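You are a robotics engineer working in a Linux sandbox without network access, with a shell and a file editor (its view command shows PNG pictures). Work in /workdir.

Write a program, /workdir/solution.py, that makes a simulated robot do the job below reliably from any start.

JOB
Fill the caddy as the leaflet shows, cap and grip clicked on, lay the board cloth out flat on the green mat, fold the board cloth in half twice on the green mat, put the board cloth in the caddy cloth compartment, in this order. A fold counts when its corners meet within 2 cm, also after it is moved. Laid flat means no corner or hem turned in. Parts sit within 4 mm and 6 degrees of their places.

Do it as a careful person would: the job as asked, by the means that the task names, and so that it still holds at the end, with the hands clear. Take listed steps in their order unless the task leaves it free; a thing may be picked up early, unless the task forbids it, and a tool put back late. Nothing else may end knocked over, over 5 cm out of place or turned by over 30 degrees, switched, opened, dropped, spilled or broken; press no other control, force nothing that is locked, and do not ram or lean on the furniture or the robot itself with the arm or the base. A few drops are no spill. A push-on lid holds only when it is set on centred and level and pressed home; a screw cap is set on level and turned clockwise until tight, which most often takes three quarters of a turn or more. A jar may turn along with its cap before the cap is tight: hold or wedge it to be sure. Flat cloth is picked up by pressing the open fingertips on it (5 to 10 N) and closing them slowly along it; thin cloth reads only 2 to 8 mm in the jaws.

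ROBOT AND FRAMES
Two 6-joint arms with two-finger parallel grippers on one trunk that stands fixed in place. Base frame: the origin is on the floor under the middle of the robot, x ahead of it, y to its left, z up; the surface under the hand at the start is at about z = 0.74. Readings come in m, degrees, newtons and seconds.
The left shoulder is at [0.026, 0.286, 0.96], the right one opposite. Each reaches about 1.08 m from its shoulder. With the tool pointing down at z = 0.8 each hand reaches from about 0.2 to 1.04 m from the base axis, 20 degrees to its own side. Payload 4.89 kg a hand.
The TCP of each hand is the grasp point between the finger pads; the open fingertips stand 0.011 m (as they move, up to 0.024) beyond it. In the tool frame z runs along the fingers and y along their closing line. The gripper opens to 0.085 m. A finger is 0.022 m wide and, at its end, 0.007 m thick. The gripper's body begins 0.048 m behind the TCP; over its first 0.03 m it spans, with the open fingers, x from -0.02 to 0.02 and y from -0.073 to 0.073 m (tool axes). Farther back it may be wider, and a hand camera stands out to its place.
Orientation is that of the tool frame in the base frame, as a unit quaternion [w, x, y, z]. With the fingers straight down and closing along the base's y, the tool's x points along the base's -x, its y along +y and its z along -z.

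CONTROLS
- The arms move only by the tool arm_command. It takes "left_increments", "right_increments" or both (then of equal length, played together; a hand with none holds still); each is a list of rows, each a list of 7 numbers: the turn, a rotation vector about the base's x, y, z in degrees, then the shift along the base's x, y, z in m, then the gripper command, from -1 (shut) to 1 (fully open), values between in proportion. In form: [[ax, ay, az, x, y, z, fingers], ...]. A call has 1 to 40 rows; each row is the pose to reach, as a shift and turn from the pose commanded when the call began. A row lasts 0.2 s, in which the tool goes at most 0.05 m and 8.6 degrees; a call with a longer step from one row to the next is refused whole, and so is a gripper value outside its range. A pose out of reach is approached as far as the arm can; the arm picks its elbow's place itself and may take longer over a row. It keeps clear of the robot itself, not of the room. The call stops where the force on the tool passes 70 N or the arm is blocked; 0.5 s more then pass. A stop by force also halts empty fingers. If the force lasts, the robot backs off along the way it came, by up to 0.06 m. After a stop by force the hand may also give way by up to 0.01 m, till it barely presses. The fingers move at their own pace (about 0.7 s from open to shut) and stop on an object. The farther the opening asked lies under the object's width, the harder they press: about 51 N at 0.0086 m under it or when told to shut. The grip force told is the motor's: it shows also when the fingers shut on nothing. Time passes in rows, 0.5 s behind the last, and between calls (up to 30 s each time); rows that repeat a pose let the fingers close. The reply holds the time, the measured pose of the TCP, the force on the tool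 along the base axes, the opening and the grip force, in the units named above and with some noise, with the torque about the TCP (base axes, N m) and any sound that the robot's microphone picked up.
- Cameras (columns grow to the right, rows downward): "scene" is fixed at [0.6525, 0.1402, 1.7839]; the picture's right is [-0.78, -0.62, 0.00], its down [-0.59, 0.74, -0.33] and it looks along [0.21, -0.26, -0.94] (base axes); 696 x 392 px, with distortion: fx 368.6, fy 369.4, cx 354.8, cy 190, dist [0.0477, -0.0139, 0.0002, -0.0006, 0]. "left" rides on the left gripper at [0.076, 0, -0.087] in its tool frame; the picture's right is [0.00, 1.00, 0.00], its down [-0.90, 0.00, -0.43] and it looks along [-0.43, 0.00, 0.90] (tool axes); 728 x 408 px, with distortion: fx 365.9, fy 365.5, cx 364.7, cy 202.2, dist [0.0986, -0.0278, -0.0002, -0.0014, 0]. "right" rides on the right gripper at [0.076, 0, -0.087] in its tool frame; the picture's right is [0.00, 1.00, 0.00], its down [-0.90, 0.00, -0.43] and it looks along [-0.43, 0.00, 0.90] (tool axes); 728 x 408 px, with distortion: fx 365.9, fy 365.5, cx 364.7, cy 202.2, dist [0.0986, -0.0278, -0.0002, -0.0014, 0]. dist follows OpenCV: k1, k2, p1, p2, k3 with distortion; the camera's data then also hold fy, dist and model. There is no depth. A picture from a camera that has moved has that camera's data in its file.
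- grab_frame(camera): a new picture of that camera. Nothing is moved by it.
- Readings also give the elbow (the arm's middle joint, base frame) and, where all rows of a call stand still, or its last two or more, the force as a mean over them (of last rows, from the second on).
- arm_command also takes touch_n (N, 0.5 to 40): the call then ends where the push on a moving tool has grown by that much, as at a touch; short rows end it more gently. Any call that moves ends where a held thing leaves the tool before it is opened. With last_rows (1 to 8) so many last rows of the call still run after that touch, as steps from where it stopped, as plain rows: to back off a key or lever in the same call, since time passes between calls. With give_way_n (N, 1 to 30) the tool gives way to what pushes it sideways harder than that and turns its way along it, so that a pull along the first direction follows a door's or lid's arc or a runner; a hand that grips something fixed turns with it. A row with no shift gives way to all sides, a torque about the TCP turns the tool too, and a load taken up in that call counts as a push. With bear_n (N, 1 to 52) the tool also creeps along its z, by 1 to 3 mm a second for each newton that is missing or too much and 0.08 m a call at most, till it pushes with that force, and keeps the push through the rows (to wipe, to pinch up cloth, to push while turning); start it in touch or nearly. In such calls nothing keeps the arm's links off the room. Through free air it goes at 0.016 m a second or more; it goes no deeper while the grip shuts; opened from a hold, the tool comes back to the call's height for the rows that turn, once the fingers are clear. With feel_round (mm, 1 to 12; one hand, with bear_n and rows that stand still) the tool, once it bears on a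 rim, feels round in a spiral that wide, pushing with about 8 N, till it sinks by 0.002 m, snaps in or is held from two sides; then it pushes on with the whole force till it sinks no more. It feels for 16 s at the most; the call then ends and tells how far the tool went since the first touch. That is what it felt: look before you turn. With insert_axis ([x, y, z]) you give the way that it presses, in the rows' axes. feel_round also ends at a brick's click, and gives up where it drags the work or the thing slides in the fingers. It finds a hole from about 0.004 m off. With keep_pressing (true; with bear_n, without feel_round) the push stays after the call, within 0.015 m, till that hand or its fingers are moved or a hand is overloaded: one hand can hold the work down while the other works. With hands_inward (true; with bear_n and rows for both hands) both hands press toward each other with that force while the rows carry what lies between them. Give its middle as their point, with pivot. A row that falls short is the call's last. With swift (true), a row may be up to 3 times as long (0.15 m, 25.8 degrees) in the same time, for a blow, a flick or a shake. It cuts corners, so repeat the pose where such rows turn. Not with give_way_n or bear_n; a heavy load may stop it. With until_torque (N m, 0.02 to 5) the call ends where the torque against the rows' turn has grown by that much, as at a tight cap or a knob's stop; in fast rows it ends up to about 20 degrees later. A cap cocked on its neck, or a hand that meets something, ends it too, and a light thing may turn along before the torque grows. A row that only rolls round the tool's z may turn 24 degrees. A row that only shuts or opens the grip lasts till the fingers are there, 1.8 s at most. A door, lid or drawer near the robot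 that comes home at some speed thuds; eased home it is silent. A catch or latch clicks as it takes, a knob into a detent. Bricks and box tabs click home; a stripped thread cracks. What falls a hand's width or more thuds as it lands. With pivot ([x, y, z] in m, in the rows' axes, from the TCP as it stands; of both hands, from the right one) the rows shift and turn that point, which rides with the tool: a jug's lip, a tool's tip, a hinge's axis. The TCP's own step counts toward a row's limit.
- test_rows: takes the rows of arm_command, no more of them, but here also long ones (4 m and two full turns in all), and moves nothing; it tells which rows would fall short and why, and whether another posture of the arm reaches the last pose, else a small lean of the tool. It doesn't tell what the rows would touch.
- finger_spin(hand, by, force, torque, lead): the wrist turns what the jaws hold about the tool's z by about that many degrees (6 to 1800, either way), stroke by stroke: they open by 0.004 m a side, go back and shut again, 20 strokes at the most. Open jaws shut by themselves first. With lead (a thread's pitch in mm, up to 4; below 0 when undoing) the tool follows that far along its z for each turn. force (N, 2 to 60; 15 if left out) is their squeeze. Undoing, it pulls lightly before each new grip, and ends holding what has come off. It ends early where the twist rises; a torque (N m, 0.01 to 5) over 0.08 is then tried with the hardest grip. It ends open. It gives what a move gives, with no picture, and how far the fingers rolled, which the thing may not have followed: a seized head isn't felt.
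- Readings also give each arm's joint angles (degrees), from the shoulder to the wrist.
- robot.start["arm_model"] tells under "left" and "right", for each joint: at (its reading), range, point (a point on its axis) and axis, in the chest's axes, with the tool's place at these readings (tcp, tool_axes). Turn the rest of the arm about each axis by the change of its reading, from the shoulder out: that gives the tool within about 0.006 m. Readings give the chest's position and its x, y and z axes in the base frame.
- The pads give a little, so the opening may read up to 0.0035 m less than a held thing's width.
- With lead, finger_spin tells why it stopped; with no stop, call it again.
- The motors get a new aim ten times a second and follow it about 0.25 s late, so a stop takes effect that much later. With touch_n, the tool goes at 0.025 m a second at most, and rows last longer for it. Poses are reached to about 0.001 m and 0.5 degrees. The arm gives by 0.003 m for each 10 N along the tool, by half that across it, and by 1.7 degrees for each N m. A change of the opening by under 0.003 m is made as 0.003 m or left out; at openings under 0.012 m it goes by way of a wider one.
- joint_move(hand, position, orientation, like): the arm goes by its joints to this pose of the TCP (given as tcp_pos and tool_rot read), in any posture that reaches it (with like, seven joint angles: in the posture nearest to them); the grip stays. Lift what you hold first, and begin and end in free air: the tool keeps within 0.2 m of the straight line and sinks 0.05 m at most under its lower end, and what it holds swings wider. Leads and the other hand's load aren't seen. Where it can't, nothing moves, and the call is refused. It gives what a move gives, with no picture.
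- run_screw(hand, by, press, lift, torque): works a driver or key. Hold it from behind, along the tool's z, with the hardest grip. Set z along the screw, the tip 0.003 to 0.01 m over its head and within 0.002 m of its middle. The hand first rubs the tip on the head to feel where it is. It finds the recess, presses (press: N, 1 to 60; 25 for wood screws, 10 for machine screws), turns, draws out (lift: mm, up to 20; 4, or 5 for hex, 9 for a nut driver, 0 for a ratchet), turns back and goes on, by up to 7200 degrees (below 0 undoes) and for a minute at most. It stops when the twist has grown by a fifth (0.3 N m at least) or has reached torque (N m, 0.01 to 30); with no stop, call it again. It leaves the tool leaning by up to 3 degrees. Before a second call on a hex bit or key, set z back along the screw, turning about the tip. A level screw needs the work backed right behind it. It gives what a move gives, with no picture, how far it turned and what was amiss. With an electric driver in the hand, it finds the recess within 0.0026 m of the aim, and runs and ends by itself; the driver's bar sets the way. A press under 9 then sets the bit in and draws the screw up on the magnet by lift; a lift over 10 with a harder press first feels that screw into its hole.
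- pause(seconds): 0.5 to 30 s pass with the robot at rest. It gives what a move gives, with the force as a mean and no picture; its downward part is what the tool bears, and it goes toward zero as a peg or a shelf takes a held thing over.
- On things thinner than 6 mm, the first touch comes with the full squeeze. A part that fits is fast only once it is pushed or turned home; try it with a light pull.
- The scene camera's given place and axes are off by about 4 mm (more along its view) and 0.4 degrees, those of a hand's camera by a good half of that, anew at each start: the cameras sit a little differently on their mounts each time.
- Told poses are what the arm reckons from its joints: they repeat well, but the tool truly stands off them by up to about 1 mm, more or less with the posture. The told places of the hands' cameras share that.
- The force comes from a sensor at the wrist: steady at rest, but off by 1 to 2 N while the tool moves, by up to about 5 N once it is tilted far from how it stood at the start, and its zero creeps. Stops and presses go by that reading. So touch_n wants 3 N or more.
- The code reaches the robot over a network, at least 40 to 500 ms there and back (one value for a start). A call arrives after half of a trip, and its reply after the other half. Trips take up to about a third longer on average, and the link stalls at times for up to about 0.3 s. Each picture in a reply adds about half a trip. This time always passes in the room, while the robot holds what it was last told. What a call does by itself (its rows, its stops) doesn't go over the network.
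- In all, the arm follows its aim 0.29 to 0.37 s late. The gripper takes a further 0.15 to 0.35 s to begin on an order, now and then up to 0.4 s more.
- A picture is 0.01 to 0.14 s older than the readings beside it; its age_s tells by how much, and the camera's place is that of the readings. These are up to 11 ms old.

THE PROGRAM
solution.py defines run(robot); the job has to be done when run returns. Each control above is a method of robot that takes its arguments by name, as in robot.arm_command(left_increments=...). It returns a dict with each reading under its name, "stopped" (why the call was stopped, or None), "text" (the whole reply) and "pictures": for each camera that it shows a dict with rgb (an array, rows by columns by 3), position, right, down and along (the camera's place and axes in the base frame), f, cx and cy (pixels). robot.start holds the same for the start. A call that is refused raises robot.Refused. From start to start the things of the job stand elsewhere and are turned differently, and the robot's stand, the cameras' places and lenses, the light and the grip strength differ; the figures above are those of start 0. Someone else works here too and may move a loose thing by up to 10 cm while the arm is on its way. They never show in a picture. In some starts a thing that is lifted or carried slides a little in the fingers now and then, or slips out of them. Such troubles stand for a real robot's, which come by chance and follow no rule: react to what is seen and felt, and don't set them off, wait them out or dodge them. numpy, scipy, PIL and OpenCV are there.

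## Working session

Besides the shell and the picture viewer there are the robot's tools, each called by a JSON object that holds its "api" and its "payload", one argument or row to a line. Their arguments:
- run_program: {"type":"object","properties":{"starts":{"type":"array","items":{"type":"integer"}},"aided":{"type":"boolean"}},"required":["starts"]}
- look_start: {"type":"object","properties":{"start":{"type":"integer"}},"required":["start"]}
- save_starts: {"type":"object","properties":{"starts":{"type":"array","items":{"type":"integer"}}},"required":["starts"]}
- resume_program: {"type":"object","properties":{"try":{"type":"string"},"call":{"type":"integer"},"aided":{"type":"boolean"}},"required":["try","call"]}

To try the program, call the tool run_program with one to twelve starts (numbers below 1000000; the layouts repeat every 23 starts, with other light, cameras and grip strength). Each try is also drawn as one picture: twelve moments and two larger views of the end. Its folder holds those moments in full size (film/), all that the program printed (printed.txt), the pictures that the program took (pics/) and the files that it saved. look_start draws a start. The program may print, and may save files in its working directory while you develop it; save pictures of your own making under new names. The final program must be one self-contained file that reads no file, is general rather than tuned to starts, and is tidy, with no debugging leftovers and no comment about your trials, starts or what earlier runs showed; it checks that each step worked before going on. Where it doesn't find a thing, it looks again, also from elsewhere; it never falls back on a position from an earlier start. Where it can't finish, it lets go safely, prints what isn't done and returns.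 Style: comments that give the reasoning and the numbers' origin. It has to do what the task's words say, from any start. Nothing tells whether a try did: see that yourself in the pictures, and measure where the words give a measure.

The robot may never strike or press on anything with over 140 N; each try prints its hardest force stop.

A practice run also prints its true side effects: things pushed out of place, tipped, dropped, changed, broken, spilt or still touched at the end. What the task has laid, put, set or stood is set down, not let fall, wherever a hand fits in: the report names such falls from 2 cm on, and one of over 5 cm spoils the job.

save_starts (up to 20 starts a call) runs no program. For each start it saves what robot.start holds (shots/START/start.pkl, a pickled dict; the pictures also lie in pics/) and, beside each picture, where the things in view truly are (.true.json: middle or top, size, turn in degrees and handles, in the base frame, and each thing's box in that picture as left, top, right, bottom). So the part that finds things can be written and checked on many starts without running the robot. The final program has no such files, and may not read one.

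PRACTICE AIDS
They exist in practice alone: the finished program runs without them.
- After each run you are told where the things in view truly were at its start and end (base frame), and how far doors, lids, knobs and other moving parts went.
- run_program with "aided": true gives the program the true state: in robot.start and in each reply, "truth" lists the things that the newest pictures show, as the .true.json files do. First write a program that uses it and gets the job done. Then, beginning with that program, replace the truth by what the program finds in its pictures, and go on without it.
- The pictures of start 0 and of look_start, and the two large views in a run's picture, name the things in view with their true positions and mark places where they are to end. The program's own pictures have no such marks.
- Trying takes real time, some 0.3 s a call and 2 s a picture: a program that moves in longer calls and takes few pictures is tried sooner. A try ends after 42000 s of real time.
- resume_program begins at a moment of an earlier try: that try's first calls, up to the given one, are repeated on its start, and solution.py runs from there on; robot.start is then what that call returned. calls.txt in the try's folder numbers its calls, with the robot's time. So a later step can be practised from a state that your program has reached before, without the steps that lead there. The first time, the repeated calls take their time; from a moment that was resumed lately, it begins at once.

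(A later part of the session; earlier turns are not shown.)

```bash
cd /workdir; cat src/b_things.py; cat src/c_eyes.py
```

```text
# ---------------------------------------------------------------- the things of the kit
# Sizes were measured in close-ups from the hand camera. Each thing's origin is the middle
# of its foot, with z up.

def ring(radius, z, x=0., y=0., count=32):
    angles = np.arange(count) * 2 * np.pi / count
    return np.stack([x + radius * np.cos(angles), y + radius * np.sin(angles), z + 0 * angles], 1)


def balls_along(xs, ys, zs, radius):
    points = grid(xs, ys, zs)
    return np.c_[points, np.full(len(points), radius)]


class Shape:
    """A part: its convex outline, the balls that stand for it as an obstacle, and its grip."""

    def __init__(self, colour, outline, balls, width, height, length=None, grip_z=None,
                 plain=(), printed=(), foot=-1.):
        self.colour, self.outline, self.balls = colour, outline, balls
        self.width, self.height = width, height
        self.length = length     # boxes only: along their x
        self.grip_z = grip_z     # tall parts only: where the TCP takes them
        self.plain = plain       # round parts only: heights that show the pure colour
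        self.printed = printed   # spans of height where print or a white piece breaks the outline
        self.foot = foot         # seen from above, the outline below this is lost in glare and shadow


def box_shape(colour, height, inset=0.):
    half = np.array([0.0545, 0.0235])
    outline = np.vstack([grid(*np.outer(half - inset, [-1, 1]), [0]),
                         grid(*np.outer(half, [-1, 1]), [0.008, height])])
    balls = balls_along(np.linspace(-0.047, 0.047, 7), [-0.016, 0, 0.016], [0.014], 0.009)
    return Shape(colour, outline, balls, 2 * half[1], height, length=2 * half[0], foot=height - 0.005)


def round_shape(colour, profile, height, **more):
    radius = max(r for r, _ in profile)
    zs = np.arange(height - 0.006, 0, -0.012)
    balls = balls_along([0], [0], zs, radius)
    balls[:, 3] = np.interp(zs, [z for _, z in profile], [r for r, _ in profile])
    outline = np.vstack([ring(r, z) for r, z in profile])
    return Shape(colour, outline, balls, 2 * radius, height, **more)


PENS = ('black pen', 'blue pen', 'red pen', 'green pen')
PEN_BAND = 0.098    # the white ring under a pen's cap
SHAPES = {
    'pad': box_shape('black', 0.014, inset=0.0009),
    'grip': box_shape('yellow', 0.022),
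    'bottle': round_shape('teal', [(0.02, 0.001), (0.02, 0.076), (0.0175, 0.084), (0.0125, 0.089)],
                          0.116, grip_z=0.076, plain=(0.01, 0.07, 0.08),
                          printed=[(0.008, 0.062), (0.086, 1)], foot=0.01),
    'cap': round_shape('teal', [(0.0125, 0), (0.0125, 0.029), (0.0115, 0.03)], 0.03, plain=(0.01, 0.028)),
    **{pen: round_shape(pen.split()[0], [(0.0078, 0), (0.0078, 0.131), (0.0065, 0.134)], 0.134,
                        grip_z=0.121, plain=(0.115, 0.135), printed=[(0.029, 0.104)], foot=0.029)
       for pen in PENS},
}
BOTTLE_NECK = np.vstack([ring(0.012, 0.089), ring(0.011, 0.103), ring(0.006, 0.116)])
RACK_FLOOR, RACK_TOP = 0.005, 0.031

# The caddy: a cloth compartment at -y, and at +y a block with the holes.
CADDY_HALF, CADDY_TOP, CADDY_FLOOR = np.array([0.105, 0.156]), 0.036, 0.004
COMPARTMENT = np.array([0., -0.052, CADDY_FLOOR])
RECESS, BOTTLE_HOLE = np.array([-0.0342, 0.0815, 0.031]), np.array([0.074, 0.104, 0.005])
PEN_HOLES = [np.array([-0.082 + 0.036 * k, 0.134, 0.005]) for k in range(4)]
DOTS = [at(hole - [0, 0.0174, 0], CADDY_TOP) for hole in PEN_HOLES]
CADDY_MARKS = [*(ring(0.00865, CADDY_TOP - 0.001, *hole[:2]) for hole in PEN_HOLES),
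               *(ring(0.0043, CADDY_TOP, *dot[:2]) for dot in DOTS),
               ring(0.021, CADDY_TOP - 0.001, *BOTTLE_HOLE[:2])]
MAT_HALF, MAT_Z = np.array([0.183, 0.167]), TABLE + 0.002
CADDY_BALLS = np.vstack([
    balls_along([-0.102, 0.102], np.arange(-0.153, 0.05, 0.017), [0.026], 0.006),
    balls_along(np.linspace(-0.102, 0.102, 13), [-0.153], [0.026], 0.006),
    balls_along(np.linspace(-0.095, 0.095, 10), np.linspace(0.057, 0.146, 5), [0.024], 0.012)])


class Thing:
    def __init__(self, name, p, R=None, sunk=-1., contents=()):
        self.name, self.p = name, np.array(p, float)
        self.R = np.eye(3) if R is None else R
        self.shape = SHAPES.get(name)
        self.sunk = sunk            # up to this height it is out of sight in a hole
        self.contents = contents    # the things that it carries, in its own frame
        self.match = self.views = 0

    def rated(self, match, views):
        self.match, self.views = match, views
        return self

    @property
    def yaw(self):
        return bearing(self.R[:, 0])

    @property
    def upright(self):
        return self.R[2, 2] > 0.95

    @property
    def lying(self):
        return self.R[2, 2] < 0.7

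    @property
    def across(self):
        """The level axis at right angles to its length."""
        return unit(np.cross(UP, self.R[:, 0 if self.shape.length else 2]))

    @property
    def middle(self):
        return self.place([0, 0, self.shape.height / 2] if self.shape else [0, 0, 0])

    def place(self, local):
        """Points of the thing's own frame in the base frame."""
        return self.p + np.asarray(local, float) @ self.R.T

    def posed(self, p, R):
        return Thing(self.name, p, R, self.sunk, self.contents)

    def out_of(self, p, R):
        """This thing, given in the frame (p, R), in the base frame."""
        return self.posed(p + R @ self.p, R @ self.R)

    def into(self, p, R):
        return self.posed(R.T @ (self.p - p), R.T @ self.R)

    def carried(self):
        return [thing.out_of(self.p, self.R) for thing in self.contents]

    def moved(self, by):
        """The same thing, shifted by[:3] and turned by[3:] about its middle."""
        swing, middle = turn(by[3:]), self.middle
        return self.posed(middle + by[:3] + swing @ (self.p - middle), swing @ self.R)

    def pieces(self):
        """The convex pieces by which it is known in a picture, with their colours."""
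        if self.name == 'caddy':
            return [(mark, 'mark') for mark in CADDY_MARKS]
        if self.name == 'mat':
            return [(grid(*np.outer(MAT_HALF, [-1, 1]), [0]), 'mat')]
        return [(self.shape.outline, self.shape.colour)]

    def hides(self, other, eye):
        return (self.shape is not None and self.name != other.name
                and (other.shape is None or norm(self.middle - eye) < norm(other.middle - eye)))

    def balls(self):
        local = CADDY_BALLS if self.name == 'caddy' else self.shape.balls
        return np.c_[self.place(local[:, :3]), local[:, 3]]


def room_between(balls, others):
    if not len(others):
        return 1.
    return (norm(balls[:, None, :3] - others[:, :3]) - balls[:, None, 3] - others[:, 3]).min()
# ---------------------------------------------------------------- finding things

PARK = {LEFT: (np.array([0.55, 0.55, 1.02]), tool()), RIGHT: (np.array([0.55, -0.45, 1.02]), tool())}
TABLE_EDGE = 0.585
FOUND = 0.6     # true outlines match to 0.75 or more, wrong ones to 0.5 at the most


def sight(hand, target, spin, distance):
    """The pose whose camera looks at the target from as nearly above as the arm can reach."""
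    away = unit((target - BASE[hand]) * [1, 1, 0])
    for slant in range(0, 51, 5):
        swing = turn(slant * np.cross(away, UP))
        R = swing @ tool(spin, -20)     # the target shows above the fingers
        p = target + distance * swing @ UP - R @ CAMERA
        if in_reach(hand, p, R):
            break
    return p, R


def caddy_guesses(pictures, plan):
    """Its grey gives the caddy within 2 cm; the pattern of holes and dots does the rest."""
    grey = plan.votes(pictures, 'grey', TABLE + CADDY_TOP)
    smooth = plan.blur(grey, 0.002)
    marks = np.array([mark.mean(0)[:2] for mark in CADDY_MARKS])
    between = np.vstack([marks[:8] + [0.018, 0], marks[:4] + [0, 0.016],
                         ring(0.026, 0, *BOTTLE_HOLE[:2], count=8)[:, :2]])
    shifts = np.arange(-0.024, 0.025, 0.003)
    for patch in plan.patches(grey > 0.5, 0.02, 0.025)[:2]:
        middle, along = rectangle(patch)
        for yaw in (along - 90, along + 90):
            poses = grid(shifts, shifts, np.arange(-9, 10, 1.5)) + [*middle, yaw]
            turned = rz(poses[:, 2])[:, :2, :2].transpose(0, 2, 1)
            score = (plan.read(smooth, poses[:, None, :2] + between @ turned).mean(1)
                     - plan.read(smooth, poses[:, None, :2] + marks @ turned).mean(1))
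            for pose in poses[np.argsort(-score)[[0, 5, 20]]]:
                yield Thing('caddy', at(pose, TABLE + 0.001), rz(pose[2]))  # partly on the 2 mm mat


def box_guesses(name, pictures, plan):
    shape = SHAPES[name]
    mask = np.uint8(plan.votes(pictures, shape.colour, TABLE + shape.height) > 0.5)
    mask = cv2.morphologyEx(mask, cv2.MORPH_OPEN, plan.disc(0.012))   # no thin dark walls and shadows
    for patch in plan.patches(mask, 0.3 * shape.width * shape.length, 0.012)[:5]:
        middle, along = rectangle(patch)
        yield Thing(name, at(middle, TABLE), rz(along))


def round_guesses(name, pictures, plan):
    """Rough poses for a round part, standing or lying, from where the pictures have its colour."""
    shape = SHAPES[name]
    radius, half = shape.width / 2, shape.outline[:, 2].max() / 2
    # Pictures from different sides agree on the colour only where the part stands.
    votes = np.mean([plan.votes(pictures, shape.colour, TABLE + z) for z in shape.plain], 0)
    for xy in plan.peaks(plan.blur(votes, 0.6 * radius) - plan.blur(votes, 2 * radius), 6, 0.008):
        yield (Thing(name, at(xy, TABLE + RACK_FLOOR), sunk=RACK_TOP - 0.003) if name in PENS
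               else Thing(name, at(xy, TABLE)))
    # Lying, it has its colour at both ends, whatever is printed between them, and not around.
    votes = plan.votes(pictures, shape.colour, TABLE + radius)
    cells, yaws = np.arange(-26, 27) * plan.cell, np.arange(0, 180, 5)
    scores = []
    for yaw in yaws:
        along, aside = abs(grid(cells, cells) @ rz(yaw)[:2, :2]).T.reshape(2, len(cells), -1)
        beyond = np.maximum(along - half, aside - radius)
        ends, around = (beyond < 0) & (along > half - 0.03), (beyond > 0) & (beyond < 0.008)
        scores.append(cv2.filter2D(votes, -1, ends / ends.sum() - around / around.sum()))
    for xy in plan.peaks(np.max(scores, 0), 4, 0.015):
        R = rz(yaws[plan.read(np.argmax(scores, 0), xy)]) @ ry(90)
        yield Thing(name, at(xy, TABLE + radius) - R[:, 2] * half, R)


def right_way_round(part, pictures):
    """A fallen part's outline fits either way round; a detail at one end tells which."""
    length = part.shape.outline[:, 2].max()
    other = fit(part.posed(part.place([0, 0, length]), part.R @ rx(180)), pictures, LYING, reaches=(12, 8, 5, 3))

    def evidence(thing, picture):
        def colours(z, by=0):
            return picture.sample(picture.project(thing.place(ring(0.003, z, count=8)) + by)[None])

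        if part.name in PENS:
            return max(colours(PEN_BAND + z, 0.007 * UP).min() for z in (-0.003, 0, 0.003))
        # Seen end on, the cap's mouth is darker than its top, and the bottle's foot than its neck.
        facing = max(unit(thing.p - picture.eye) @ thing.R[:, 2], 0)
        return facing * ({'cap': 0.4, 'bottle': 0.7}[part.name] - colours(-0.3 * facing * part.shape.width).mean())

    dbg('  round', [[round(float(evidence(t, p)), 2) for p in pictures] for t in (part, other)])  #DBG
    return max(part, other, key=lambda thing: sum(evidence(thing, picture) for picture in pictures))


class Eyes:
    """Keeps track of where things are. The kit is seen with the right hand's camera."""

    def __init__(self, arms):
        self.arms = arms
        self.mounts = {camera: np.zeros(6) for camera in (*HANDS, 'scene')}
        self.things = {}    # the caddy and the loose parts
        self.load = None    # what the right hand holds, in the tool's frame
        self.fixed = np.empty((0, 4))   # balls for the pens' rack and the leaflet
        self.mat = self.dots = None

    def snap(self, camera):
        arms = self.arms
        hand = (*arms.pose(camera), arms.opening(camera)) if camera in HANDS else None
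        return Picture(arms.picture(camera), self.mounts[camera], hand)

    def look(self, hand, target, spin, distance):
        self.arms.travel(hand, sight(hand, target, spin, distance))
        return self.snap(hand)

    def around(self, hand, target, distance, spins=(-70, 0, 70), aside=0.):
        """Pictures of a spot from several sides, beginning with the side that is nearest."""
        if posture(hand, *self.arms.pose(hand))[1] * posture(hand, *sight(hand, target, spins[-1], distance))[1] > 0:
            spins = spins[::-1]
        return [self.look(hand, target + at(aside * heading(spin), 0), spin, distance) for spin in spins]

    def everything(self, *skip):
        things = list(self.things.values())
        if 'caddy' in self.things:
            things += self.things['caddy'].carried()
        return [thing for thing in things if thing.name not in skip]

    def obstacles(self, *skip):
        return np.vstack([self.fixed, *(thing.balls() for thing in self.everything(*skip))])

    def fit(self, thing, pictures, freedom=STANDING, **options):
        others = list(self.things.values()) if thing.name == 'caddy' else self.everything()
        if self.load and len(pictures) == 1:
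            others.append(self.load.out_of(*self.arms.pose(RIGHT)))
        return fit(thing, pictures, freedom, others, **options)

    def on_mat(self, p, margin):
        return (abs((p - self.mat.p) @ self.mat.R)[..., :2] < MAT_HALF + margin).all(-1)

    # ---- searching

    def kit_plan(self):
        return Plan([TABLE_EDGE, self.mat.p[1] - 0.9], [1.22, self.mat.p[1] + 0.25], 0.003)

    def sweep(self):
        """Overlapping pictures of the table from the mat's middle to its right end."""
        return [self.look(RIGHT, np.array([0.87, self.mat.p[1] + y, TABLE]), spin, 0.39) for y, spin in
                [(-0.68, 90), (-0.5, 90), (-0.32, 90), (-0.14, 90), (-0.14, -90), (-0.42, -90)]]

    def search(self, name, pictures, plan, also=(), reaches=(10, 6, 3, 2.5)):
        """The pose that explains the pictures best, or None."""
        if name == 'caddy':
            contents = self.things[name].contents if name in self.things else ()
            guesses = [Thing(name, guess.p, guess.R, contents=contents) for guess in caddy_guesses(pictures, plan)]
        else:
            taken = [thing.balls() for thing in self.everything(name, 'caddy')]
            guesses = (box_guesses if SHAPES[name].length else round_guesses)(name, pictures, plan)
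            guesses = [guess for guess in guesses
                       if all(room_between(guess.balls(), balls) > -0.012 for balls in taken)] + [*also]

        def worth(thing):
            return thing.match * min(thing.views / 1.2, 1) ** 0.5

        fits = sorted((self.fit(guess, pictures, STANDING if guess.upright else LYING, reaches=reaches)
                       for guess in guesses), key=worth)
        if fits and name != 'caddy' and worth(fits[-1]) < 0.8:     # it may lean on something
            # On the caddy's wall, that lifts its middle by 0.02 and tips it by 20 degrees.
            leaning = [self.fit(guess.moved(np.array([0, 0, 0.02 * abs(way), *(20 * way * guess.across)])),
                                pictures, ANY_WAY, reaches=(14, 10, 6, 4, 3, 2.5))
                       for guess in fits[-3:] for way in (0, -1, 1)]
            fits += [thing for thing in sorted(leaning, key=worth) if worth(thing) > worth(fits[-1]) + 0.12]
        dbg('  search', name, ['%.2f/%.1f' % (f.match, f.views) for f in fits[::-1][:4]], fits[-1].p if fits else None, fits[-1].R[2, 2] if fits else None)  #DBG
        if not fits or worth(fits[-1]) < FOUND:
            return None
        return fits[-1]

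    def find(self, name, also=()):
        """Look for a thing where it was, then all over the kit's side of the table."""
        found = None
        if name in self.things:
            spot = self.things[name].place([0, 0.1, 0] if name == 'caddy' else [0, 0, 0])
            pictures = self.around(RIGHT, at(spot, TABLE + 0.02), 0.36, aside=0.06)
            found = self.search(name, pictures, self.kit_plan(), also)
        found = found or self.search(name, self.sweep(), self.kit_plan(), also)
        if not found:
            raise Trouble(f'the {name} is nowhere to be seen')
        if not found.upright:
            # It is looked at once more from close by, and toward each end; not from where the leaflet stands.
            axis, middle = np.cross(found.across, UP), found.middle
            pictures = self.around(RIGHT, middle, 0.33, aside=0.06) + [
                self.look(RIGHT, spot, wrap(bearing(found.across), 180), 0.33)
                for spot in (middle - 0.17 * axis, middle + 0.17 * axis) if spot[0] < 1.05]
            found = self.search(name, pictures, self.kit_plan(), [found]) or found
            if found.lying and not found.shape.length:
                found = right_way_round(found, pictures)
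        self.things[name] = found
        self.audit(name)  #DBG
        return found

    def check(self, name, picture, if_hidden=True):
        """Whether the picture has a thing about where it was; if so, its place is brought up to date."""
        before = self.things[name]
        now = self.fit(before, [picture], reaches=(10, 6, 3, 2.5))
        dbg('  check', name, 'match %.2f views %.2f' % (now.match, now.views), ((now.p - before.p) * 1000).round(1), '%.1f' % wrap(now.yaw - before.yaw))  #DBG
        if now.views < (2.5 if name == 'caddy' else 0.3):
            return if_hidden
        if now.match >= FOUND:
            self.things[name] = now
        self.audit(name)  #DBG
        return now.match >= FOUND

    def audit(self, name, thing=None, tag='audit'):  #DBG
        thing = thing or self.things[name]; key = {'caddy': 'caddy', 'pad': 'pad', 'grip': 'grip', 'bottle': 'bottle', 'cap': 'cap'}.get(name, 'pen')  #DBG
        c = thing.place([0, 0, 0.018 if name == 'caddy' else 0.0115 if name == 'pad' else thing.shape.height / 2])  #DBG
        t = min((t for t in self.arms.truth or () if t['name'].endswith(key) and 'centre' in t), key=lambda t: norm(t['centre'] - c), default=None)  #DBG
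        if t: e = c - t['centre']; dbg('   ', tag, name, 'err', (e * 1000).round(1), 'tilt', t['tilt'], 'yaw %.1f' % wrap(thing.yaw - t['yaw'], 180) if key in ('caddy', 'pad', 'grip') else '', 'BAD' if norm(e) > 0.003 else '')  #DBG

    # ---- the first look
    # The scene camera may stand so low, or so far aside, that little is seen by it.

    def find_mat(self):
        plan = Plan([TABLE_EDGE, -0.6], [1.2, 0.8], 0.003)
        for y in (0.15, 0.4, -0.05):
            picture = self.look(LEFT, np.array([0.85, y, TABLE]), 0, 0.5)
            for patch in plan.patches(plan.votes([picture], 'mat', MAT_Z) > 0.5, 0.02, 0.01)[:1]:
                # The caddy may hide much of its right side, so the guess goes by the left and far edges.
                corner = np.percentile(patch, 99.5, axis=0)
                self.mat = fit(Thing('mat', at(corner - MAT_HALF, MAT_Z)), [picture], STANDING, reaches=(14, 8, 5, 3))
                dbg('first mat', self.mat.p, self.mat.yaw, self.mat.match, corner - MAT_HALF)  #DBG
                return
        raise Trouble('the mat is nowhere to be seen')

    def find_leaflet(self):
        """Its print gives the line on which the leaflet stands; from there it leans back by 35 degrees."""
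        picture = self.look(RIGHT, self.mat.p + [0.22, -0.2, 0], 0, 0.48)
        plan = Plan(self.mat.p[:2] + [MAT_HALF[0] + 0.01, -0.7], [1.3, self.mat.p[1] + 0.4], 0.004)
        for thing in self.everything():
            balls = thing.balls()[:, None]
            picture.cover(picture.free, np.vstack(balls[..., :3] + (balls[..., 3:] + 0.015) * ring(1, 0, count=8)))
        ink = plan.votes([picture], 'ink', TABLE)
        for patch in plan.patches(cv2.dilate(ink, plan.disc(0.035)), 0.03, 0.01)[:1]:
            xy = patch[plan.read(ink, patch) > 0]
            # Of the lines that touch the print from in front, the foot is the nearest to its middle.
            R = min(rz(np.arange(-20, 21)), key=lambda R: -np.percentile((xy - xy.mean(0)) @ R[:2, 0], 1))
            depth, along = (xy @ R[:2, :2]).T
            foot = np.percentile(depth, 1) - 0.015
            span = along[depth < foot + 0.11]
            y, z = grid(np.arange(span.min() - 0.02, span.max() + 0.03, 0.03), np.arange(0.01, 0.27, 0.03)).T
            centres = np.c_[foot + 0.02 + 0.7 * z, y, TABLE + z] @ R.T
            self.fixed = np.vstack([self.fixed, np.c_[centres, np.full(len(z), 0.02)]])

    def read_dots(self, pictures):
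        """Which pen goes into which hole."""
        spots = self.things['caddy'].place(DOTS)[None]
        votes = np.array([sum(looks(SHAPES[pen].colour, picture.sample(picture.project(spots)))[0]
                              & (picture.sample(picture.project(spots), picture.free)[0] > 0)
                              for picture in pictures) for pen in PENS])
        self.dots = [PENS[k] for k in linear_sum_assignment(-votes.T)[1]]

    def calibrate(self):
        """Views of the caddy's holes from all sides tell where it is, and how the camera sits on its mount."""
        for _ in range(3):
            pictures = self.sweep()
            for guess in caddy_guesses(pictures, self.kit_plan()):
                self.mounts[RIGHT][:] = 0
                caddy = fit(guess, pictures, STANDING, reaches=(10, 8, 6, 5), calibrate=True)
                if caddy.match >= FOUND:
                    pictures += self.around(RIGHT, caddy.place([0, 0.11, CADDY_TOP]), 0.25, (-90, 0, 90))
                    self.things['caddy'] = fit(caddy, pictures, STANDING, reaches=(8, 5, 3, 2.5, 2.5), calibrate=True)
                    dbg('calibrated', caddy.match, self.things['caddy'].match, self.mounts[RIGHT])  #DBG
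                    if self.things['caddy'].match >= 0.8:   # less, if it was moved between the pictures
                        return pictures
                    break
        raise Trouble('the caddy is nowhere to be seen')

    def survey(self):
        self.arms.travel(RIGHT, PARK[RIGHT])
        self.find_mat()
        self.arms.travel(LEFT, PARK[LEFT])
        pictures, plan = self.calibrate(), self.kit_plan()
        self.read_dots(pictures)
        # Things of a colour of their own come first; they then rule out wrong guesses for the others.
        parts = ('grip', *PENS[1:], 'pad', 'bottle', PENS[0], 'cap')
        for name in parts:
            found = self.search(name, pictures, plan)
            if found:
                self.things[name] = found
        for name in parts:
            self.things[name] = self.fit(self.things[name], pictures) if name in self.things else self.find(name)
        feet = np.array([self.things[pen].p[:2] for pen in PENS])
        middle, along = rectangle(feet)
        reach = norm(feet - middle).max() + 0.009
        rack = [[*(middle + t * heading(along)), TABLE + 0.015, 0.019] for t in np.linspace(-reach, reach, 13)]
        self.fixed = np.array(rack)
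        self.find_leaflet()
```

```bash
cd /workdir/runs/132_start315; grep -n -i "cap" log.txt | cut -c1-200 | head -150
```

```text
20:  search cap ['1.00/4.2', '0.69/4.1', '0.00/0.6'] [ 1.0298 -0.3313  0.74  ] 1.0000
110:take cap [ 1.0298 -0.3313  0.74  ] lean 39 roll -53 [-0.015   0.03    0.1555] 0.0127 True
112:  check cap match 1.00 views 0.67 [-0.7  1.  -0. ] 14.2
113:    audit cap err [-0.9  0.7 -0. ] tilt 0  
115:  check cap match 1.00 views 1.00 [ 0.5 -0.6 -0. ] -12.8
116:    audit cap err [-0.4  0.1 -0. ] tilt 0  
127:  search cap ['0.98/1.1', '0.81/1.0', '0.00/0.0'] [ 0.9286 -0.2193  0.7504] 0.0013
133:  search cap ['0.92/5.0', '0.92/5.0', '0.53/5.0', '0.38/0.7'] [ 0.9291 -0.2198  0.7517] 0.0004
135:    audit cap err [ 0.1 -0.1 -1.3] tilt 90  
136:   found cap [ 0.9291 -0.2198  0.7517] 0.0004
137:take cap [ 0.9291 -0.2198  0.7517] lean 12 roll -59 [-0.015  -0.08    0.1558] 0.0119 False
139:  check cap match 1.00 views 1.00 [0.2 0.  0. ] 0.8
140:    audit cap err [ 0.2 -0.2 -1.3] tilt 90  
142:  check cap match 1.00 views 1.00 [-1. -1. -0.] -2.9
143:    audit cap err [-0.2 -0.8 -1.3] tilt 90  
146:  set down cap [ 0.795  -0.3929  0.7525] [-1.  0.  0.] [ 0.0002 -0.0002 -0.0008]
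147:take cap [ 0.795  -0.3929  0.7525] lean 48 roll 8 [0.    0.    0.155] 0.0270 False
149:  check cap match 0.00 views 0.00 [0. 0. 0.] 0.0
151:  check cap match 0.98 views 1.00 [-1.8 -0.6 -0. ] -1.6
152:    audit cap err [-1.8 -0.5 -0.5] tilt 90  
155:  set down cap [ 0.78   -0.3929  0.74  ] [0. 0. 1.] [-0.0003 -0.0003 -0.    ]
156:take cap [ 0.78   -0.3929  0.74  ] lean 0 roll -2 [0.     0.     0.1555] 0.0143 True
158:  check cap match 0.84 views 1.00 [-0.  -0.7 -0. ] 3.1
159:    audit cap err [-0.  -0.5 -0. ] tilt 180  
161:  check cap match 0.68 views 1.00 [ 0.8 -0.4  0. ] 2.4
162:    audit cap err [ 0.8 -0.9  0. ] tilt 180  
165:put cap [ 0.7964 -0.2001  0.8675] roll 0 [0.     0.     0.0583]
167:  load cap match 0.95 views 0.22 [ 0.  -0.1 -0.3]
168:    inhand cap err [ 1.5 -0.  -0.7] tilt 180  
172:  touch cap [ 0.0002 -0.0001  0.0243] [-0.4  0.1  1.6]
174:  felt cap 3 [ 0.0008 -0.0021  0.0245] [0.18 0.14 7.78] 0.0248
176:  felt cap 7 [0.0014 0.0037 0.0251] [0.6  0.16 7.74] 0.0248
177:  set down cap [ 0.78   -0.3929  0.74  ] [0. 0. 1.] [-0.0003  0.0005 -0.0004]
178:take cap [ 0.78   -0.3929  0.74  ] lean 0 roll 1 [0.     0.     0.1555] 0.0143 True
180:  check cap match 0.86 views 1.00 [-1.3 -0.  -0. ] 3.7
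181:    audit cap err [-0.3 -0.9 -0. ] tilt 180  
183:  check cap match 0.68 views 1.00 [0.6 0.2 0. ] 0.6
184:    audit cap err [ 0.3 -0.7  0. ] tilt 180  
187:put cap [ 0.797  -0.2001  0.8677] roll 1 [0.     0.     0.0583]
189:  load cap match 0.95 views 0.21 [ 0.  -0.1  0.9]
190:    inhand cap err [ 0.5 -0.4  0.2] tilt 180  
194:  touch cap [0.0004 0.0002 0.0242] [1.2 0.8 1.4]
196:  felt cap 3 [ 0.001  -0.0018  0.0244] [0.39 0.12 7.53] 0.0245
198:  felt cap 7 [0.0017 0.0043 0.025 ] [0.6  0.19 7.93] 0.0245
199:  set down cap [ 0.78   -0.3929  0.74  ] [0. 0. 1.] [ 0.0001 -0.0005 -0.0001]
200:take cap [ 0.78   -0.3929  0.74  ] lean 0 roll 1 [0.     0.     0.1555] 0.0143 True
202:  check cap match 0.91 views 1.00 [-0.2 -1.1 -0. ] 1.9
203:    audit cap err [-0.2 -1.  -0. ] tilt 180  
205:  check cap match 0.69 views 1.00 [0.5 0.1 0. ] -6.8
206:    audit cap err [ 0.3 -0.9  0. ] tilt 180  
209:put cap [ 0.7964 -0.2001  0.8677] roll 1 [0.     0.     0.0583]
211:  load cap match 0.95 views 0.22 [ 0.  -0.1  0.1]
212:    inhand cap err [ 0.8  0.2 -0.3] tilt 180  
216:  touch cap [-0.0004  0.0001  0.0245] [0.1 0.3 0.7]
218:  felt cap 3 [ 0.0005 -0.0016  0.0245] [0.44 0.05 7.69] 0.0239
220:  felt cap 7 [0.0013 0.0047 0.0254] [0.45 0.09 7.89] 0.0239
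221:  set down cap [ 0.78   -0.3929  0.74  ] [0. 0. 1.] [ 0.0003  0.0001 -0.0001]
222:take cap [ 0.78   -0.3929  0.74  ] lean 0 roll 1 [0.     0.     0.1555] 0.0143 True
224:  check cap match 0.86 views 1.00 [-0.8 -0.2 -0. ] 5.0
225:    audit cap err [ 0.2 -0.1 -0. ] tilt 180  
227:  check cap match 0.68 views 1.00 [ 0.6 -0.1  0. ] -1.5
228:    audit cap err [ 0.8 -0.1  0. ] tilt 180  
231:put cap [ 0.7954 -0.2003  0.8678] roll 2 [0.     0.     0.0583]
233:  load cap match 0.95 views 0.20 [ 0.  -0.1  3.4]
234:    inhand cap err [ 1.1  0.1 -2.5] tilt 180  
238:  touch cap [ 0.0001 -0.0003  0.0248] [1.3 0.  1. ]
240:  felt cap 3 [ 0.0008 -0.0025  0.0251] [0.35 0.02 7.74] 0.0239
242:  felt cap 7 [0.0019 0.0042 0.0258] [0.5  0.29 7.88] 0.0239
251:  search cap ['0.85/3.0', '0.79/3.0', '0.78/3.0', '0.65/3.0'] [ 0.9001 -0.394   0.7277] 0.9689
252:    audit cap err [  5.4  -1.3 -12.8] tilt 180  BAD
253:   found cap [ 0.9001 -0.394   0.7277] 0.9689
254:boxed in cap
279:boxed in cap
304:boxed in cap
328:boxed in cap
353:boxed in cap
360:  search cap ['0.81/3.0', '0.52/3.0', '0.50/3.0', '0.00/0.0'] [ 0.8887 -0.3929  0.74  ] 1.0000
361:    audit cap err [-2.3 -0.9 -0. ] tilt 180  
362:   found cap [ 0.8887 -0.3929  0.74  ] 1.0000
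363:take cap [ 0.8887 -0.3929  0.74  ] lean 0 roll 0 [0.     0.     0.1555] 0.0143 True
365:  check cap match 0.67 views 1.00 [-0.4  1.  -0. ] 4.8
366:    audit cap err [-2.7  0.1 -0. ] tilt 180  
368:  check cap match 0.74 views 1.00 [ 3.2 -0.6  0. ] 1.2
369:    audit cap err [ 0.5 -0.4  0. ] tilt 180  
372:put cap [ 0.7968 -0.2     0.8674] roll 0 [0.     0.     0.0583]
374:  load cap match 0.68 views 0.22 [ 0.  -0.1  0.1]
375:    inhand cap err [ 0.3  0.2 -0.2] tilt 179  
379:  touch cap [0.0005 0.0002 0.0245] [-0.3 -0.2  1.5]
381:  felt cap 3 [-0.0015 -0.0003  0.0246] [0.49 0.06 7.74] 0.0248
383:  felt cap 7 [ 0.0045 -0.0013  0.0252] [ 0.61 -0.09  7.95] 0.0248
384:  set down cap [ 0.78   -0.3929  0.74  ] [0. 0. 1.] [-0.      0.0001 -0.0001]
385:take cap [ 0.78   -0.3929  0.74  ] lean 0 roll 1 [0.     0.     0.1555] 0.0143 True
387:  check cap match 0.84 views 1.00 [-0.7 -0.  -0. ] 6.4
388:    audit cap err [-0.7  0.1 -0. ] tilt 180  
390:  check cap match 0.70 views 1.00 [ 0.5 -0.2  0. ] 0.7
391:    audit cap err [-0.2 -0.1  0. ] tilt 180  
394:put cap [ 0.7962 -0.2001  0.8677] roll -1 [0.     0.     0.0583]
396:  load cap match 0.87 views 0.22 [ 0.  -0.2  1.5]
397:    inhand cap err [-0.1 -0.1 -0.7] tilt 179  
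401:  touch cap [0.0001 0.     0.0244] [ 0.8 -0.2  1.2]
403:  felt cap 3 [-0.0006 -0.002   0.0246] [0.51 0.17 7.81] 0.0248
405:  felt cap 7 [ 0.0051 -0.0028  0.0249] [0.57 0.09 7.64] 0.0248
406:  set down cap [ 0.78   -0.3929  0.74  ] [0. 0. 1.] [-0.0002  0.0002 -0.0003]
```

```bash
cd /workdir/runs/132_start315; sed -n 117,160p log.txt | cut -c1-220; cat ../../src/z_dbg.py; cat ../../dev/mont.py | head -30
```

```text
  at [0.0003 0.0007 0.0002] [-0.4  0.  -0.9]
  held 0.0245 35.9000 [-0.2   0.44 -0.36] [0.0004 0.0007 0.0006]
   ! 221.3000 heard: thud
   ! 221.3000 stopped in row 7 (right hand): the held thing left the tool; the commanded pose is now the measured one
  pic v034_right 227.4000
  check caddy match 1.00 views 8.00 [-0.  0.  0.] 0.1
    audit caddy err [-0.6 -0.6 -0.4] tilt 1 yaw 0.3 
  pic v035_right 230.0000
  pic v036_right 233.8000
  pic v037_right 237.6000
  search cap ['0.98/1.1', '0.81/1.0', '0.00/0.0'] [ 0.9286 -0.2193  0.7504] 0.0013
  pic v038_right 240.0000
  pic v039_right 243.8000
  pic v040_right 247.7000
  pic v041_right 252.5000
  pic v042_right 255.7000
  search cap ['0.92/5.0', '0.92/5.0', '0.53/5.0', '0.38/0.7'] [ 0.9291 -0.2198  0.7517] 0.0004
  round [[-0.0, -0.0, -0.0, 0.0, -0.0], [0.03, 0.0, 0.0, -0.0, -0.15]]
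    audit cap err [ 0.1 -0.1 -1.3] tilt 90  
   found cap [ 0.9291 -0.2198  0.7517] 0.0004
take cap [ 0.9291 -0.2198  0.7517] lean 12 roll -59 [-0.015  -0.08    0.1558] 0.0119 False
  pic v043_right 260.6000
  check cap match 1.00 views 1.00 [0.2 0.  0. ] 0.8
    audit cap err [ 0.2 -0.2 -1.3] tilt 90  
  pic v044_right 262.8000
  check cap match 1.00 views 1.00 [-1. -1. -0.] -2.9
    audit cap err [-0.2 -0.8 -1.3] tilt 90  
  at [0.0002 0.0002 0.0005] [1.1 0.1 0.1]
  held 0.0239 36.1000 [ 0.96 -0.03  0.17] [0.0002 0.0001 0.0004]
  set down cap [ 0.795  -0.3929  0.7525] [-1.  0.  0.] [ 0.0002 -0.0002 -0.0008]
take cap [ 0.795  -0.3929  0.7525] lean 48 roll 8 [0.    0.    0.155] 0.0270 False
  pic v045_right 286.0000
  check cap match 0.00 views 0.00 [0. 0. 0.] 0.0
  pic v046_right 288.2000
  check cap match 0.98 views 1.00 [-1.8 -0.6 -0. ] -1.6
    audit cap err [-1.8 -0.5 -0.5] tilt 90  
  at [-0.0006  0.0002  0.0003] [-0.9  0.   0.3]
  held 0.0239 35.9000 [-0.94 -0.22  0.3 ] [-0.0007  0.0002  0.0003]
  set down cap [ 0.78   -0.3929  0.74  ] [0. 0. 1.] [-0.0003 -0.0003 -0.    ]
take cap [ 0.78   -0.3929  0.74  ] lean 0 roll -2 [0.     0.     0.1555] 0.0143 True
  pic v047_right 312.1000
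  check cap match 0.84 views 1.00 [-0.  -0.7 -0. ] 3.1
    audit cap err [-0.  -0.5 -0. ] tilt 180  
  pic v048_right 314.3000
import pickle, os  #DBG
_LOG = []  #DBG
_N = [0]  #DBG
def dbg(*a, loud=False):  #DBG
    line = ' '.join(('%.4f' % x if isinstance(x, float) else str(x)) for x in a)  #DBG
    open('log.txt', 'a').write(line + '\n')  #DBG
    if loud: print(line)  #DBG
def keep(arms, pic, camera):  #DBG
    _N[0] += 1; name = 'v%03d_%s' % (_N[0], camera)  #DBG
    cv2.imwrite(name + '.png', pic['rgb'][:, :, ::-1])  #DBG
    pickle.dump(dict({k: v for k, v in pic.items() if k != 'rgb'}, truth=arms.truth, camera=camera, state={k: v for k, v in arms.last.items() if k.startswith(('left', 'right', 'time'))}), open(name + '.pkl', 'wb'))  #DBG
    dbg('  pic', name, arms.last['time'])  #DBG
LOOP, CAP = 0, 0  #DBG
_RNG = np.random.default_rng(int.from_bytes(os.urandom(4), 'little'))  #DBG
def pick(name, *values):  #DBG
    v = values[_RNG.integers(len(values))]; dbg('PICK', name, v); return v  #DBG
LAB, LEANS = False, (40,)  #DBG
RELAY = 0  #DBG
import sys,cv2,numpy as np
n=int(sys.argv[1]); ims=[cv2.imread(f) for f in sys.argv[2:]]
h,w=ims[0].shape[:2]; ims=[cv2.resize(i,(w,h)) for i in ims]
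while len(ims)%n: ims.append(ims[0]*0)
cv2.imwrite('/workdir/dev/a.png',np.vstack([np.hstack(ims[k:k+n]) for k in range(0,len(ims),n)]))
```

```bash
cd /workdir; cat src/c_see.py; grep -l "  round " runs/*/log.txt | head -50
```

```text
# ---------------------------------------------------------------- pictures

def looks(colour, rgb):
    """Which pixels have this colour. They are scaled so that the bare table reads 1, 1, 1.

    On that scale the grip reads 1.1, 0.87, 0.24, the cloth 0.88, 0.46, 0.21, the bottle
    0.28, 0.69, 0.68, the mat 0.29, 0.46, 0.39, the caddy 0.72, 0.75, 0.8 and the pad 0.3.
    """
    total = rgb.sum(-1) + 0.05
    r, g, b = (rgb[..., k] / total for k in range(3))
    return {
        'yellow': lambda: (g - b > 0.15) & (g > 0.66 * r) & (r > g),
        'orange': lambda: (r - g > 0.12) & (g - b > 0.03) & (g < 0.68 * r),
        'red': lambda: (r - g > 0.2) & (g - b < 0.06),
        'green': lambda: (g - b > 0.13) & (g - r > 0.15),
        'blue': lambda: b - np.maximum(r, g) > 0.12,
        'teal': lambda: (b - r > 0.145) & (g - r > 0.13) & (b - g < 0.08),
        'mat': lambda: (g - r > 0.07) & (b - r < 0.16) & (g - b > 0.02) & (g - b < 0.15),
        'black': lambda: (total < 1.55) & (abs(g - r) < 0.06) & (abs(b - g) < 0.06),
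        'ink': lambda: total < 1.9,
        'grey': lambda: (total > 1.2) & (b - r > 0.018) & (b - r < 0.08) & (abs(2 * g - r - b) < 0.04),
    }[colour]()


def tint(colour, rgb):
    """How much of the colour there is: 0 for any grey, about 1 for the thing that has it."""
    r, g, b = np.moveaxis(rgb, -1, 0) / (rgb.sum(-1) + 0.05)
    return {'yellow': (np.minimum(r, g) - b) / 0.23, 'teal': (np.minimum(g, b) - r) / 0.2,
            'red': (r - np.maximum(g, b)) / 0.45, 'green': (g - np.maximum(r, b)) / 0.2,
            'blue': (b - np.maximum(r, g)) / 0.35, 'mat': (g - r) / 0.16}[colour]


def border(colour, inside, outside):
    """Whether a step from one colour to the next can be the border of a thing of that colour."""
    if colour == 'mark':    # a hole or a dot, in the caddy's plain top
        return (inside.min(-1) < 0.8 * outside.min(-1)) & (outside.min(-1) > 0.7 * outside.max(-1))
    if colour == 'black':   # also against the mat, and against the caddy's shaded walls
        return (looks('ink', inside) & (inside.min(-1) > 0.7 * inside.max(-1))
                & ((outside.sum(-1) > 1.3 * inside.sum(-1)) | looks('mat', outside)))
    # Glossy sides, seen at a glance, keep only a third of their colour.
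    return (tint(colour, inside) > 0.27) & (tint(colour, outside) < 0.55 * tint(colour, inside))


class Picture:
    """A camera's picture. `mount` is that camera's error: three shifts, three turns."""

    def __init__(self, data, mount, hand=None):
        self.data, self.mount = data, mount
        self.axes = np.stack([data['right'], data['down'], data['along']], 1)
        rgb = cv2.GaussianBlur(data['rgb'].astype(np.float32), (0, 0), 0.7)
        plain = rgb[rgb.min(2) > 0.7 * rgb.max(2)]
        level = plain.sum(1)
        low, high = np.percentile(level, [65, 92])
        self.rgb = rgb / np.median(plain[(level >= low) & (level <= high)], 0)
        self.free = np.ones(rgb.shape[:2], np.uint8)    # not covered by the hand's own fingers
        if hand:
            p, R, gap = hand
            for side in (-1, 1):
                pad = grid([-0.012, 0.012], [gap / 2 - 0.001, gap / 2 + 0.009], [tip(gap) + 0.001, -0.02])
                link = np.vstack([grid([-0.013, 0.013], [gap / 2 - 0.001, gap / 2 + 0.019], [tip(gap) - 0.022]),
                                  grid([-0.021, 0.021], [gap / 2 - 0.008, gap / 2 + 0.02], [tip(gap) - 0.04]),
                                  grid([-0.021, 0.021], [gap / 2 - 0.02, 0.075], [-0.06])])
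                for points in (pad, link):
                    self.cover(self.free, p + points * [1, side, 1] @ R.T)

    @property
    def eye(self):
        return self.data['position'] + self.axes @ self.mount[:3]

    def mirrored(self, signs):
        """The same picture, as if of a room whose axes were turned over by these signs."""
        other = copy(self)
        other.data, other.axes = dict(self.data, position=signs * self.data['position']), signs[:, None] * self.axes
        return other

    def rays(self, X, nudge=0):
        """Points in the camera's own frame."""
        mount = self.mount + nudge
        return ((X - self.data['position']) @ self.axes - mount[:3]) @ turn(mount[3:])

    def project(self, X, nudge=0):
        d = self.rays(np.asarray(X, float), nudge)
        x, y = (d[..., k] / np.maximum(d[..., 2], 1e-3) for k in (0, 1))
        k1, k2, p1, p2, _ = self.data['dist']
        r2 = np.minimum(x * x + y * y, 2.)    # the lens's formula turns back outside the picture
        k = 1 + r2 * (k1 + r2 * k2)
        u = x * k + 2 * p1 * x * y + p2 * (r2 + 2 * np.minimum(x * x, 2))
        v = y * k + 2 * p2 * x * y + p1 * (r2 + 2 * np.minimum(y * y, 2))
        return np.stack([self.data['f'] * u + self.data['cx'],
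                         self.data['fy'] * v + self.data['cy']], -1).clip(-3000, 3000)

    def cover(self, mask, X):
        cv2.fillConvexPoly(mask, cv2.convexHull(self.project(X).round().astype(np.int32)), 0)

    def sample(self, uv, image=None):
        uv = uv.astype(np.float32)
        return cv2.remap(self.rgb if image is None else image, uv[..., 0], uv[..., 1], cv2.INTER_LINEAR)

    def outline(self, thing, points, colour, reach, free):
        """Points of a convex piece's outline, their normals, and how far off the picture has them."""
        d = self.rays(thing.place(points))
        if d[:, 2].min() < 0.02:
            return None
        flat = self.data['f'] * d[:, :2] / d[:, 2:]
        a = cv2.convexHull(flat.astype(np.float32), returnPoints=False)[:, 0]
        b = np.roll(a, -1)
        ends = np.cumsum(norm(flat[b] - flat[a]))
        along = np.arange(0.5, ends[-1], 3.)
        k = np.searchsorted(ends, along)
        share = 1 - (ends[k] - along) / norm(flat[b] - flat[a])[k]
        local = points[a[k]] + share[:, None] * (points[b[k]] - points[a[k]])
        normal = unit(flat[b] - flat[a])[k] @ [[0, -1], [1, 0]]
        uv = self.project(thing.place(local))
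        shown = self.sample(uv[:, None] + normal[:, None] * [[-3], [3]], free).min(1) > 0
        clear = local[:, 2] >= max(thing.sunk, thing.shape.foot if thing.shape and thing.R[2, 2] > 0.99 else -1)
        for low, high in thing.shape.printed if thing.shape else ():
            clear &= (local[:, 2] < low) | (local[:, 2] > high)
        shown &= clear
        if not shown.any():
            return None
        local, normal, uv = local[shown], normal[shown], uv[shown]
        t = np.arange(-reach - 2, reach + 2.1, 0.5)
        rgb = self.sample(uv[:, None] + normal[:, None] * t[:, None])
        step = norm(rgb[:, 6:-2] - rgb[:, 2:-6])
        t = t[4:-4]
        score = step * border(colour, rgb[:, :-8], rgb[:, 8:]) * np.exp(-0.5 * (t / reach) ** 2)
        # The edge lies at the middle of the steepest stretch.
        near = abs(t - t[score.argmax(1)][:, None]) < 1.6
        weight = near * np.maximum(step - 0.5 * (step * near).max(1, keepdims=True), 0) + 1e-9
        offset = (weight * t).sum(1) / weight.sum(1)
        found = score.max(1) > 0.015
        if colour == 'black':   # a line of shadow is dark as well, but only for a pixel or two
            sides = self.sample(uv[:, None] + normal[:, None] * (offset[:, None] + [-6, 2])[..., None])
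            found &= border(colour, *sides.swapaxes(0, 1))
        return local, normal, np.where(found, offset, np.nan), shown.sum() / clear.sum()


# How far a fit may move a thing from its first guess: three shifts, three turns.
STANDING = (0.05, 0.05, 1e-5, 0.005, 0.005, 20)
LYING = (0.05, 0.05, 0.003, 0.5, 0.5, 20)           # on the table, the mat or the caddy's floor
ANY_WAY = (0.05, 0.05, 0.02, 20, 20, 20)
IN_HAND = (0.0003, 0.0003, 0.01, 0.2, 0.2, 0.2)     # what slides, slides down


def fit(thing, pictures, freedom, others=(), reaches=(8, 5, 3, 2.5), calibrate=False):
    """Move a thing until its outline lies on the pictures' edges.

    `others` may hide it. With `calibrate` the camera's mount is fitted too. The result has
    `match`, the share of its outline in view that lies on an edge, and `views`, the sum over
    the pictures and its pieces of the share that is in view.
    """
    frees = []
    for picture in pictures:
        frees.append(picture.free.copy())
        for other in [*others, *thing.carried()]:
            if other.hides(thing, picture.eye):
                picture.cover(frees[-1], other.place(other.shape.outline))
        for bottle in (other for other in [thing, *others] if other.name == 'bottle'):
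            picture.cover(frees[-1], bottle.place(BOTTLE_NECK))
    # The mounts are off by some 2.5 mm and 0.25 degrees.
    sigma = np.array([*freedom, *([0.003] * 3 + [0.3] * 3 if calibrate else [])])
    nudges = np.diag(np.tile([1e-4] * 3 + [0.05] * 3, len(sigma) // 6))
    total = np.zeros(len(sigma))
    for reach in reaches:
        slopes, offsets, views = [], [], []
        for picture, free in zip(pictures, frees):
            found = [picture.outline(thing, points, colour, reach, free) for points, colour in thing.pieces()]
            found = [f for f in found if f is not None]
            if found:
                local, normal, offset = (np.concatenate([f[k] for f in found]) for k in range(3))
                uv = picture.project(thing.place(local))
                slopes.append(np.stack([
                    ((picture.project(thing.moved(n[:6]).place(local), n[6:] if calibrate else 0) - uv)
                     * normal).sum(1) / n.sum() for n in nudges], 1))
                offsets.append(offset)
                views.append(sum(f[3] for f in found))
        if not offsets:
            return thing.rated(0, 0)
        J, r = np.vstack(slopes), np.concatenate(offsets)
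        count, J, r = len(r), J[~np.isnan(r)], r[~np.isnan(r)]
        step = np.zeros(len(sigma))
        for scale in np.array([1, 0.5, 0.3, 0.3]) * reach:
            weight = 0.5 / (1 + ((r - J @ step) / scale) ** 2) ** 2
            step = np.linalg.solve(J.T * weight @ J + np.diag(sigma ** -2.),
                                   J.T @ (weight * r) - total / sigma ** 2)
        thing, total = thing.moved(step[:6]), total + step
        if calibrate:
            pictures[0].mount += step[6:]
    # Shadows add some 0.7 mm to the picture's own blur, and the dark gap round the seated pad 2 mm.
    blur = 0.002 if thing.name == 'pad' and thing.sunk > 0 else 0.0007
    slack = 0.55 * reach + blur * pictures[-1].data['f'] / norm(thing.p - pictures[-1].eye)
    return thing.rated(np.sum(abs(r - J @ step) < slack) / count, sum(views))


class Plan:
    """A grid over the table, on which pictures are laid as seen from straight above."""

    def __init__(self, low, high, cell):
        self.low, self.cell = np.array(low[:2], float), cell
        xs, ys = (np.arange(low[k], high[k], cell) for k in (0, 1))
        self.xy = grid(xs, ys).reshape(len(xs), len(ys), 2)

    def where(self, picture, z):
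        return picture.project(np.dstack([self.xy, np.full(self.xy.shape[:2], z)]))

    def votes(self, pictures, colour, z):
        """For each cell, the share of the pictures that has the colour at this height."""
        yes, shown = 0, 0
        for picture in pictures:
            uv = self.where(picture, z)
            free = picture.sample(uv, picture.free) > 0
            yes, shown = yes + (looks(colour, picture.sample(uv)) & free), shown + 1. * free
        return (yes / np.maximum(shown, 1)).astype(np.float32)

    def read(self, image, xy):
        """The image's values at these places."""
        index = np.clip(((xy - self.low) / self.cell).round().astype(int), 0, np.array(image.shape) - 1)
        return image[index[..., 0], index[..., 1]]

    def blur(self, image, width):
        return cv2.GaussianBlur(np.float32(image), (0, 0), width / self.cell)

    def disc(self, radius):
        size = 2 * round(radius / self.cell) + 1
        return cv2.getStructuringElement(cv2.MORPH_ELLIPSE, (size, size))

    def peaks(self, score, count, apart):
        top = (score == cv2.dilate(score, self.disc(apart))) & (score > 0.3 * score.max()) & (score > 0)
        return self.xy[top][np.argsort(-score[top])[:count]]

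    def patches(self, mask, least, bridge):
        """The cells of each patch of at least that area, the largest first. Gaps are bridged."""
        mask = cv2.morphologyEx(np.uint8(mask), cv2.MORPH_CLOSE, self.disc(bridge / 2))
        _, labels, stats, _ = cv2.connectedComponentsWithStats(mask)
        areas = stats[1:, cv2.CC_STAT_AREA] * self.cell ** 2
        return [self.xy[labels == k + 1] for k in np.argsort(-areas) if areas[k] >= least]


def rectangle(xy):
    """The middle of the smallest rectangle round these points, and its long side's bearing."""
    corners = cv2.boxPoints(cv2.minAreaRect(xy.astype(np.float32)))
    return corners.mean(0), bearing(max(corners[1:3] - corners[:2], key=norm))
runs/078_start2/log.txt
runs/078_start3/log.txt
runs/078_start34/log.txt
runs/078_start40/log.txt
runs/078_start44/log.txt
runs/078_start6/log.txt
runs/078_start8/log.txt
runs/086_start78/log.txt
runs/086_start85/log.txt
runs/100_start131/log.txt
runs/101_start149/log.txt
runs/101_start157/log.txt
runs/102_start149/log.txt
runs/103_start149/log.txt
runs/105_start149/log.txt
runs/132_start304/log.txt
runs/132_start315/log.txt
```

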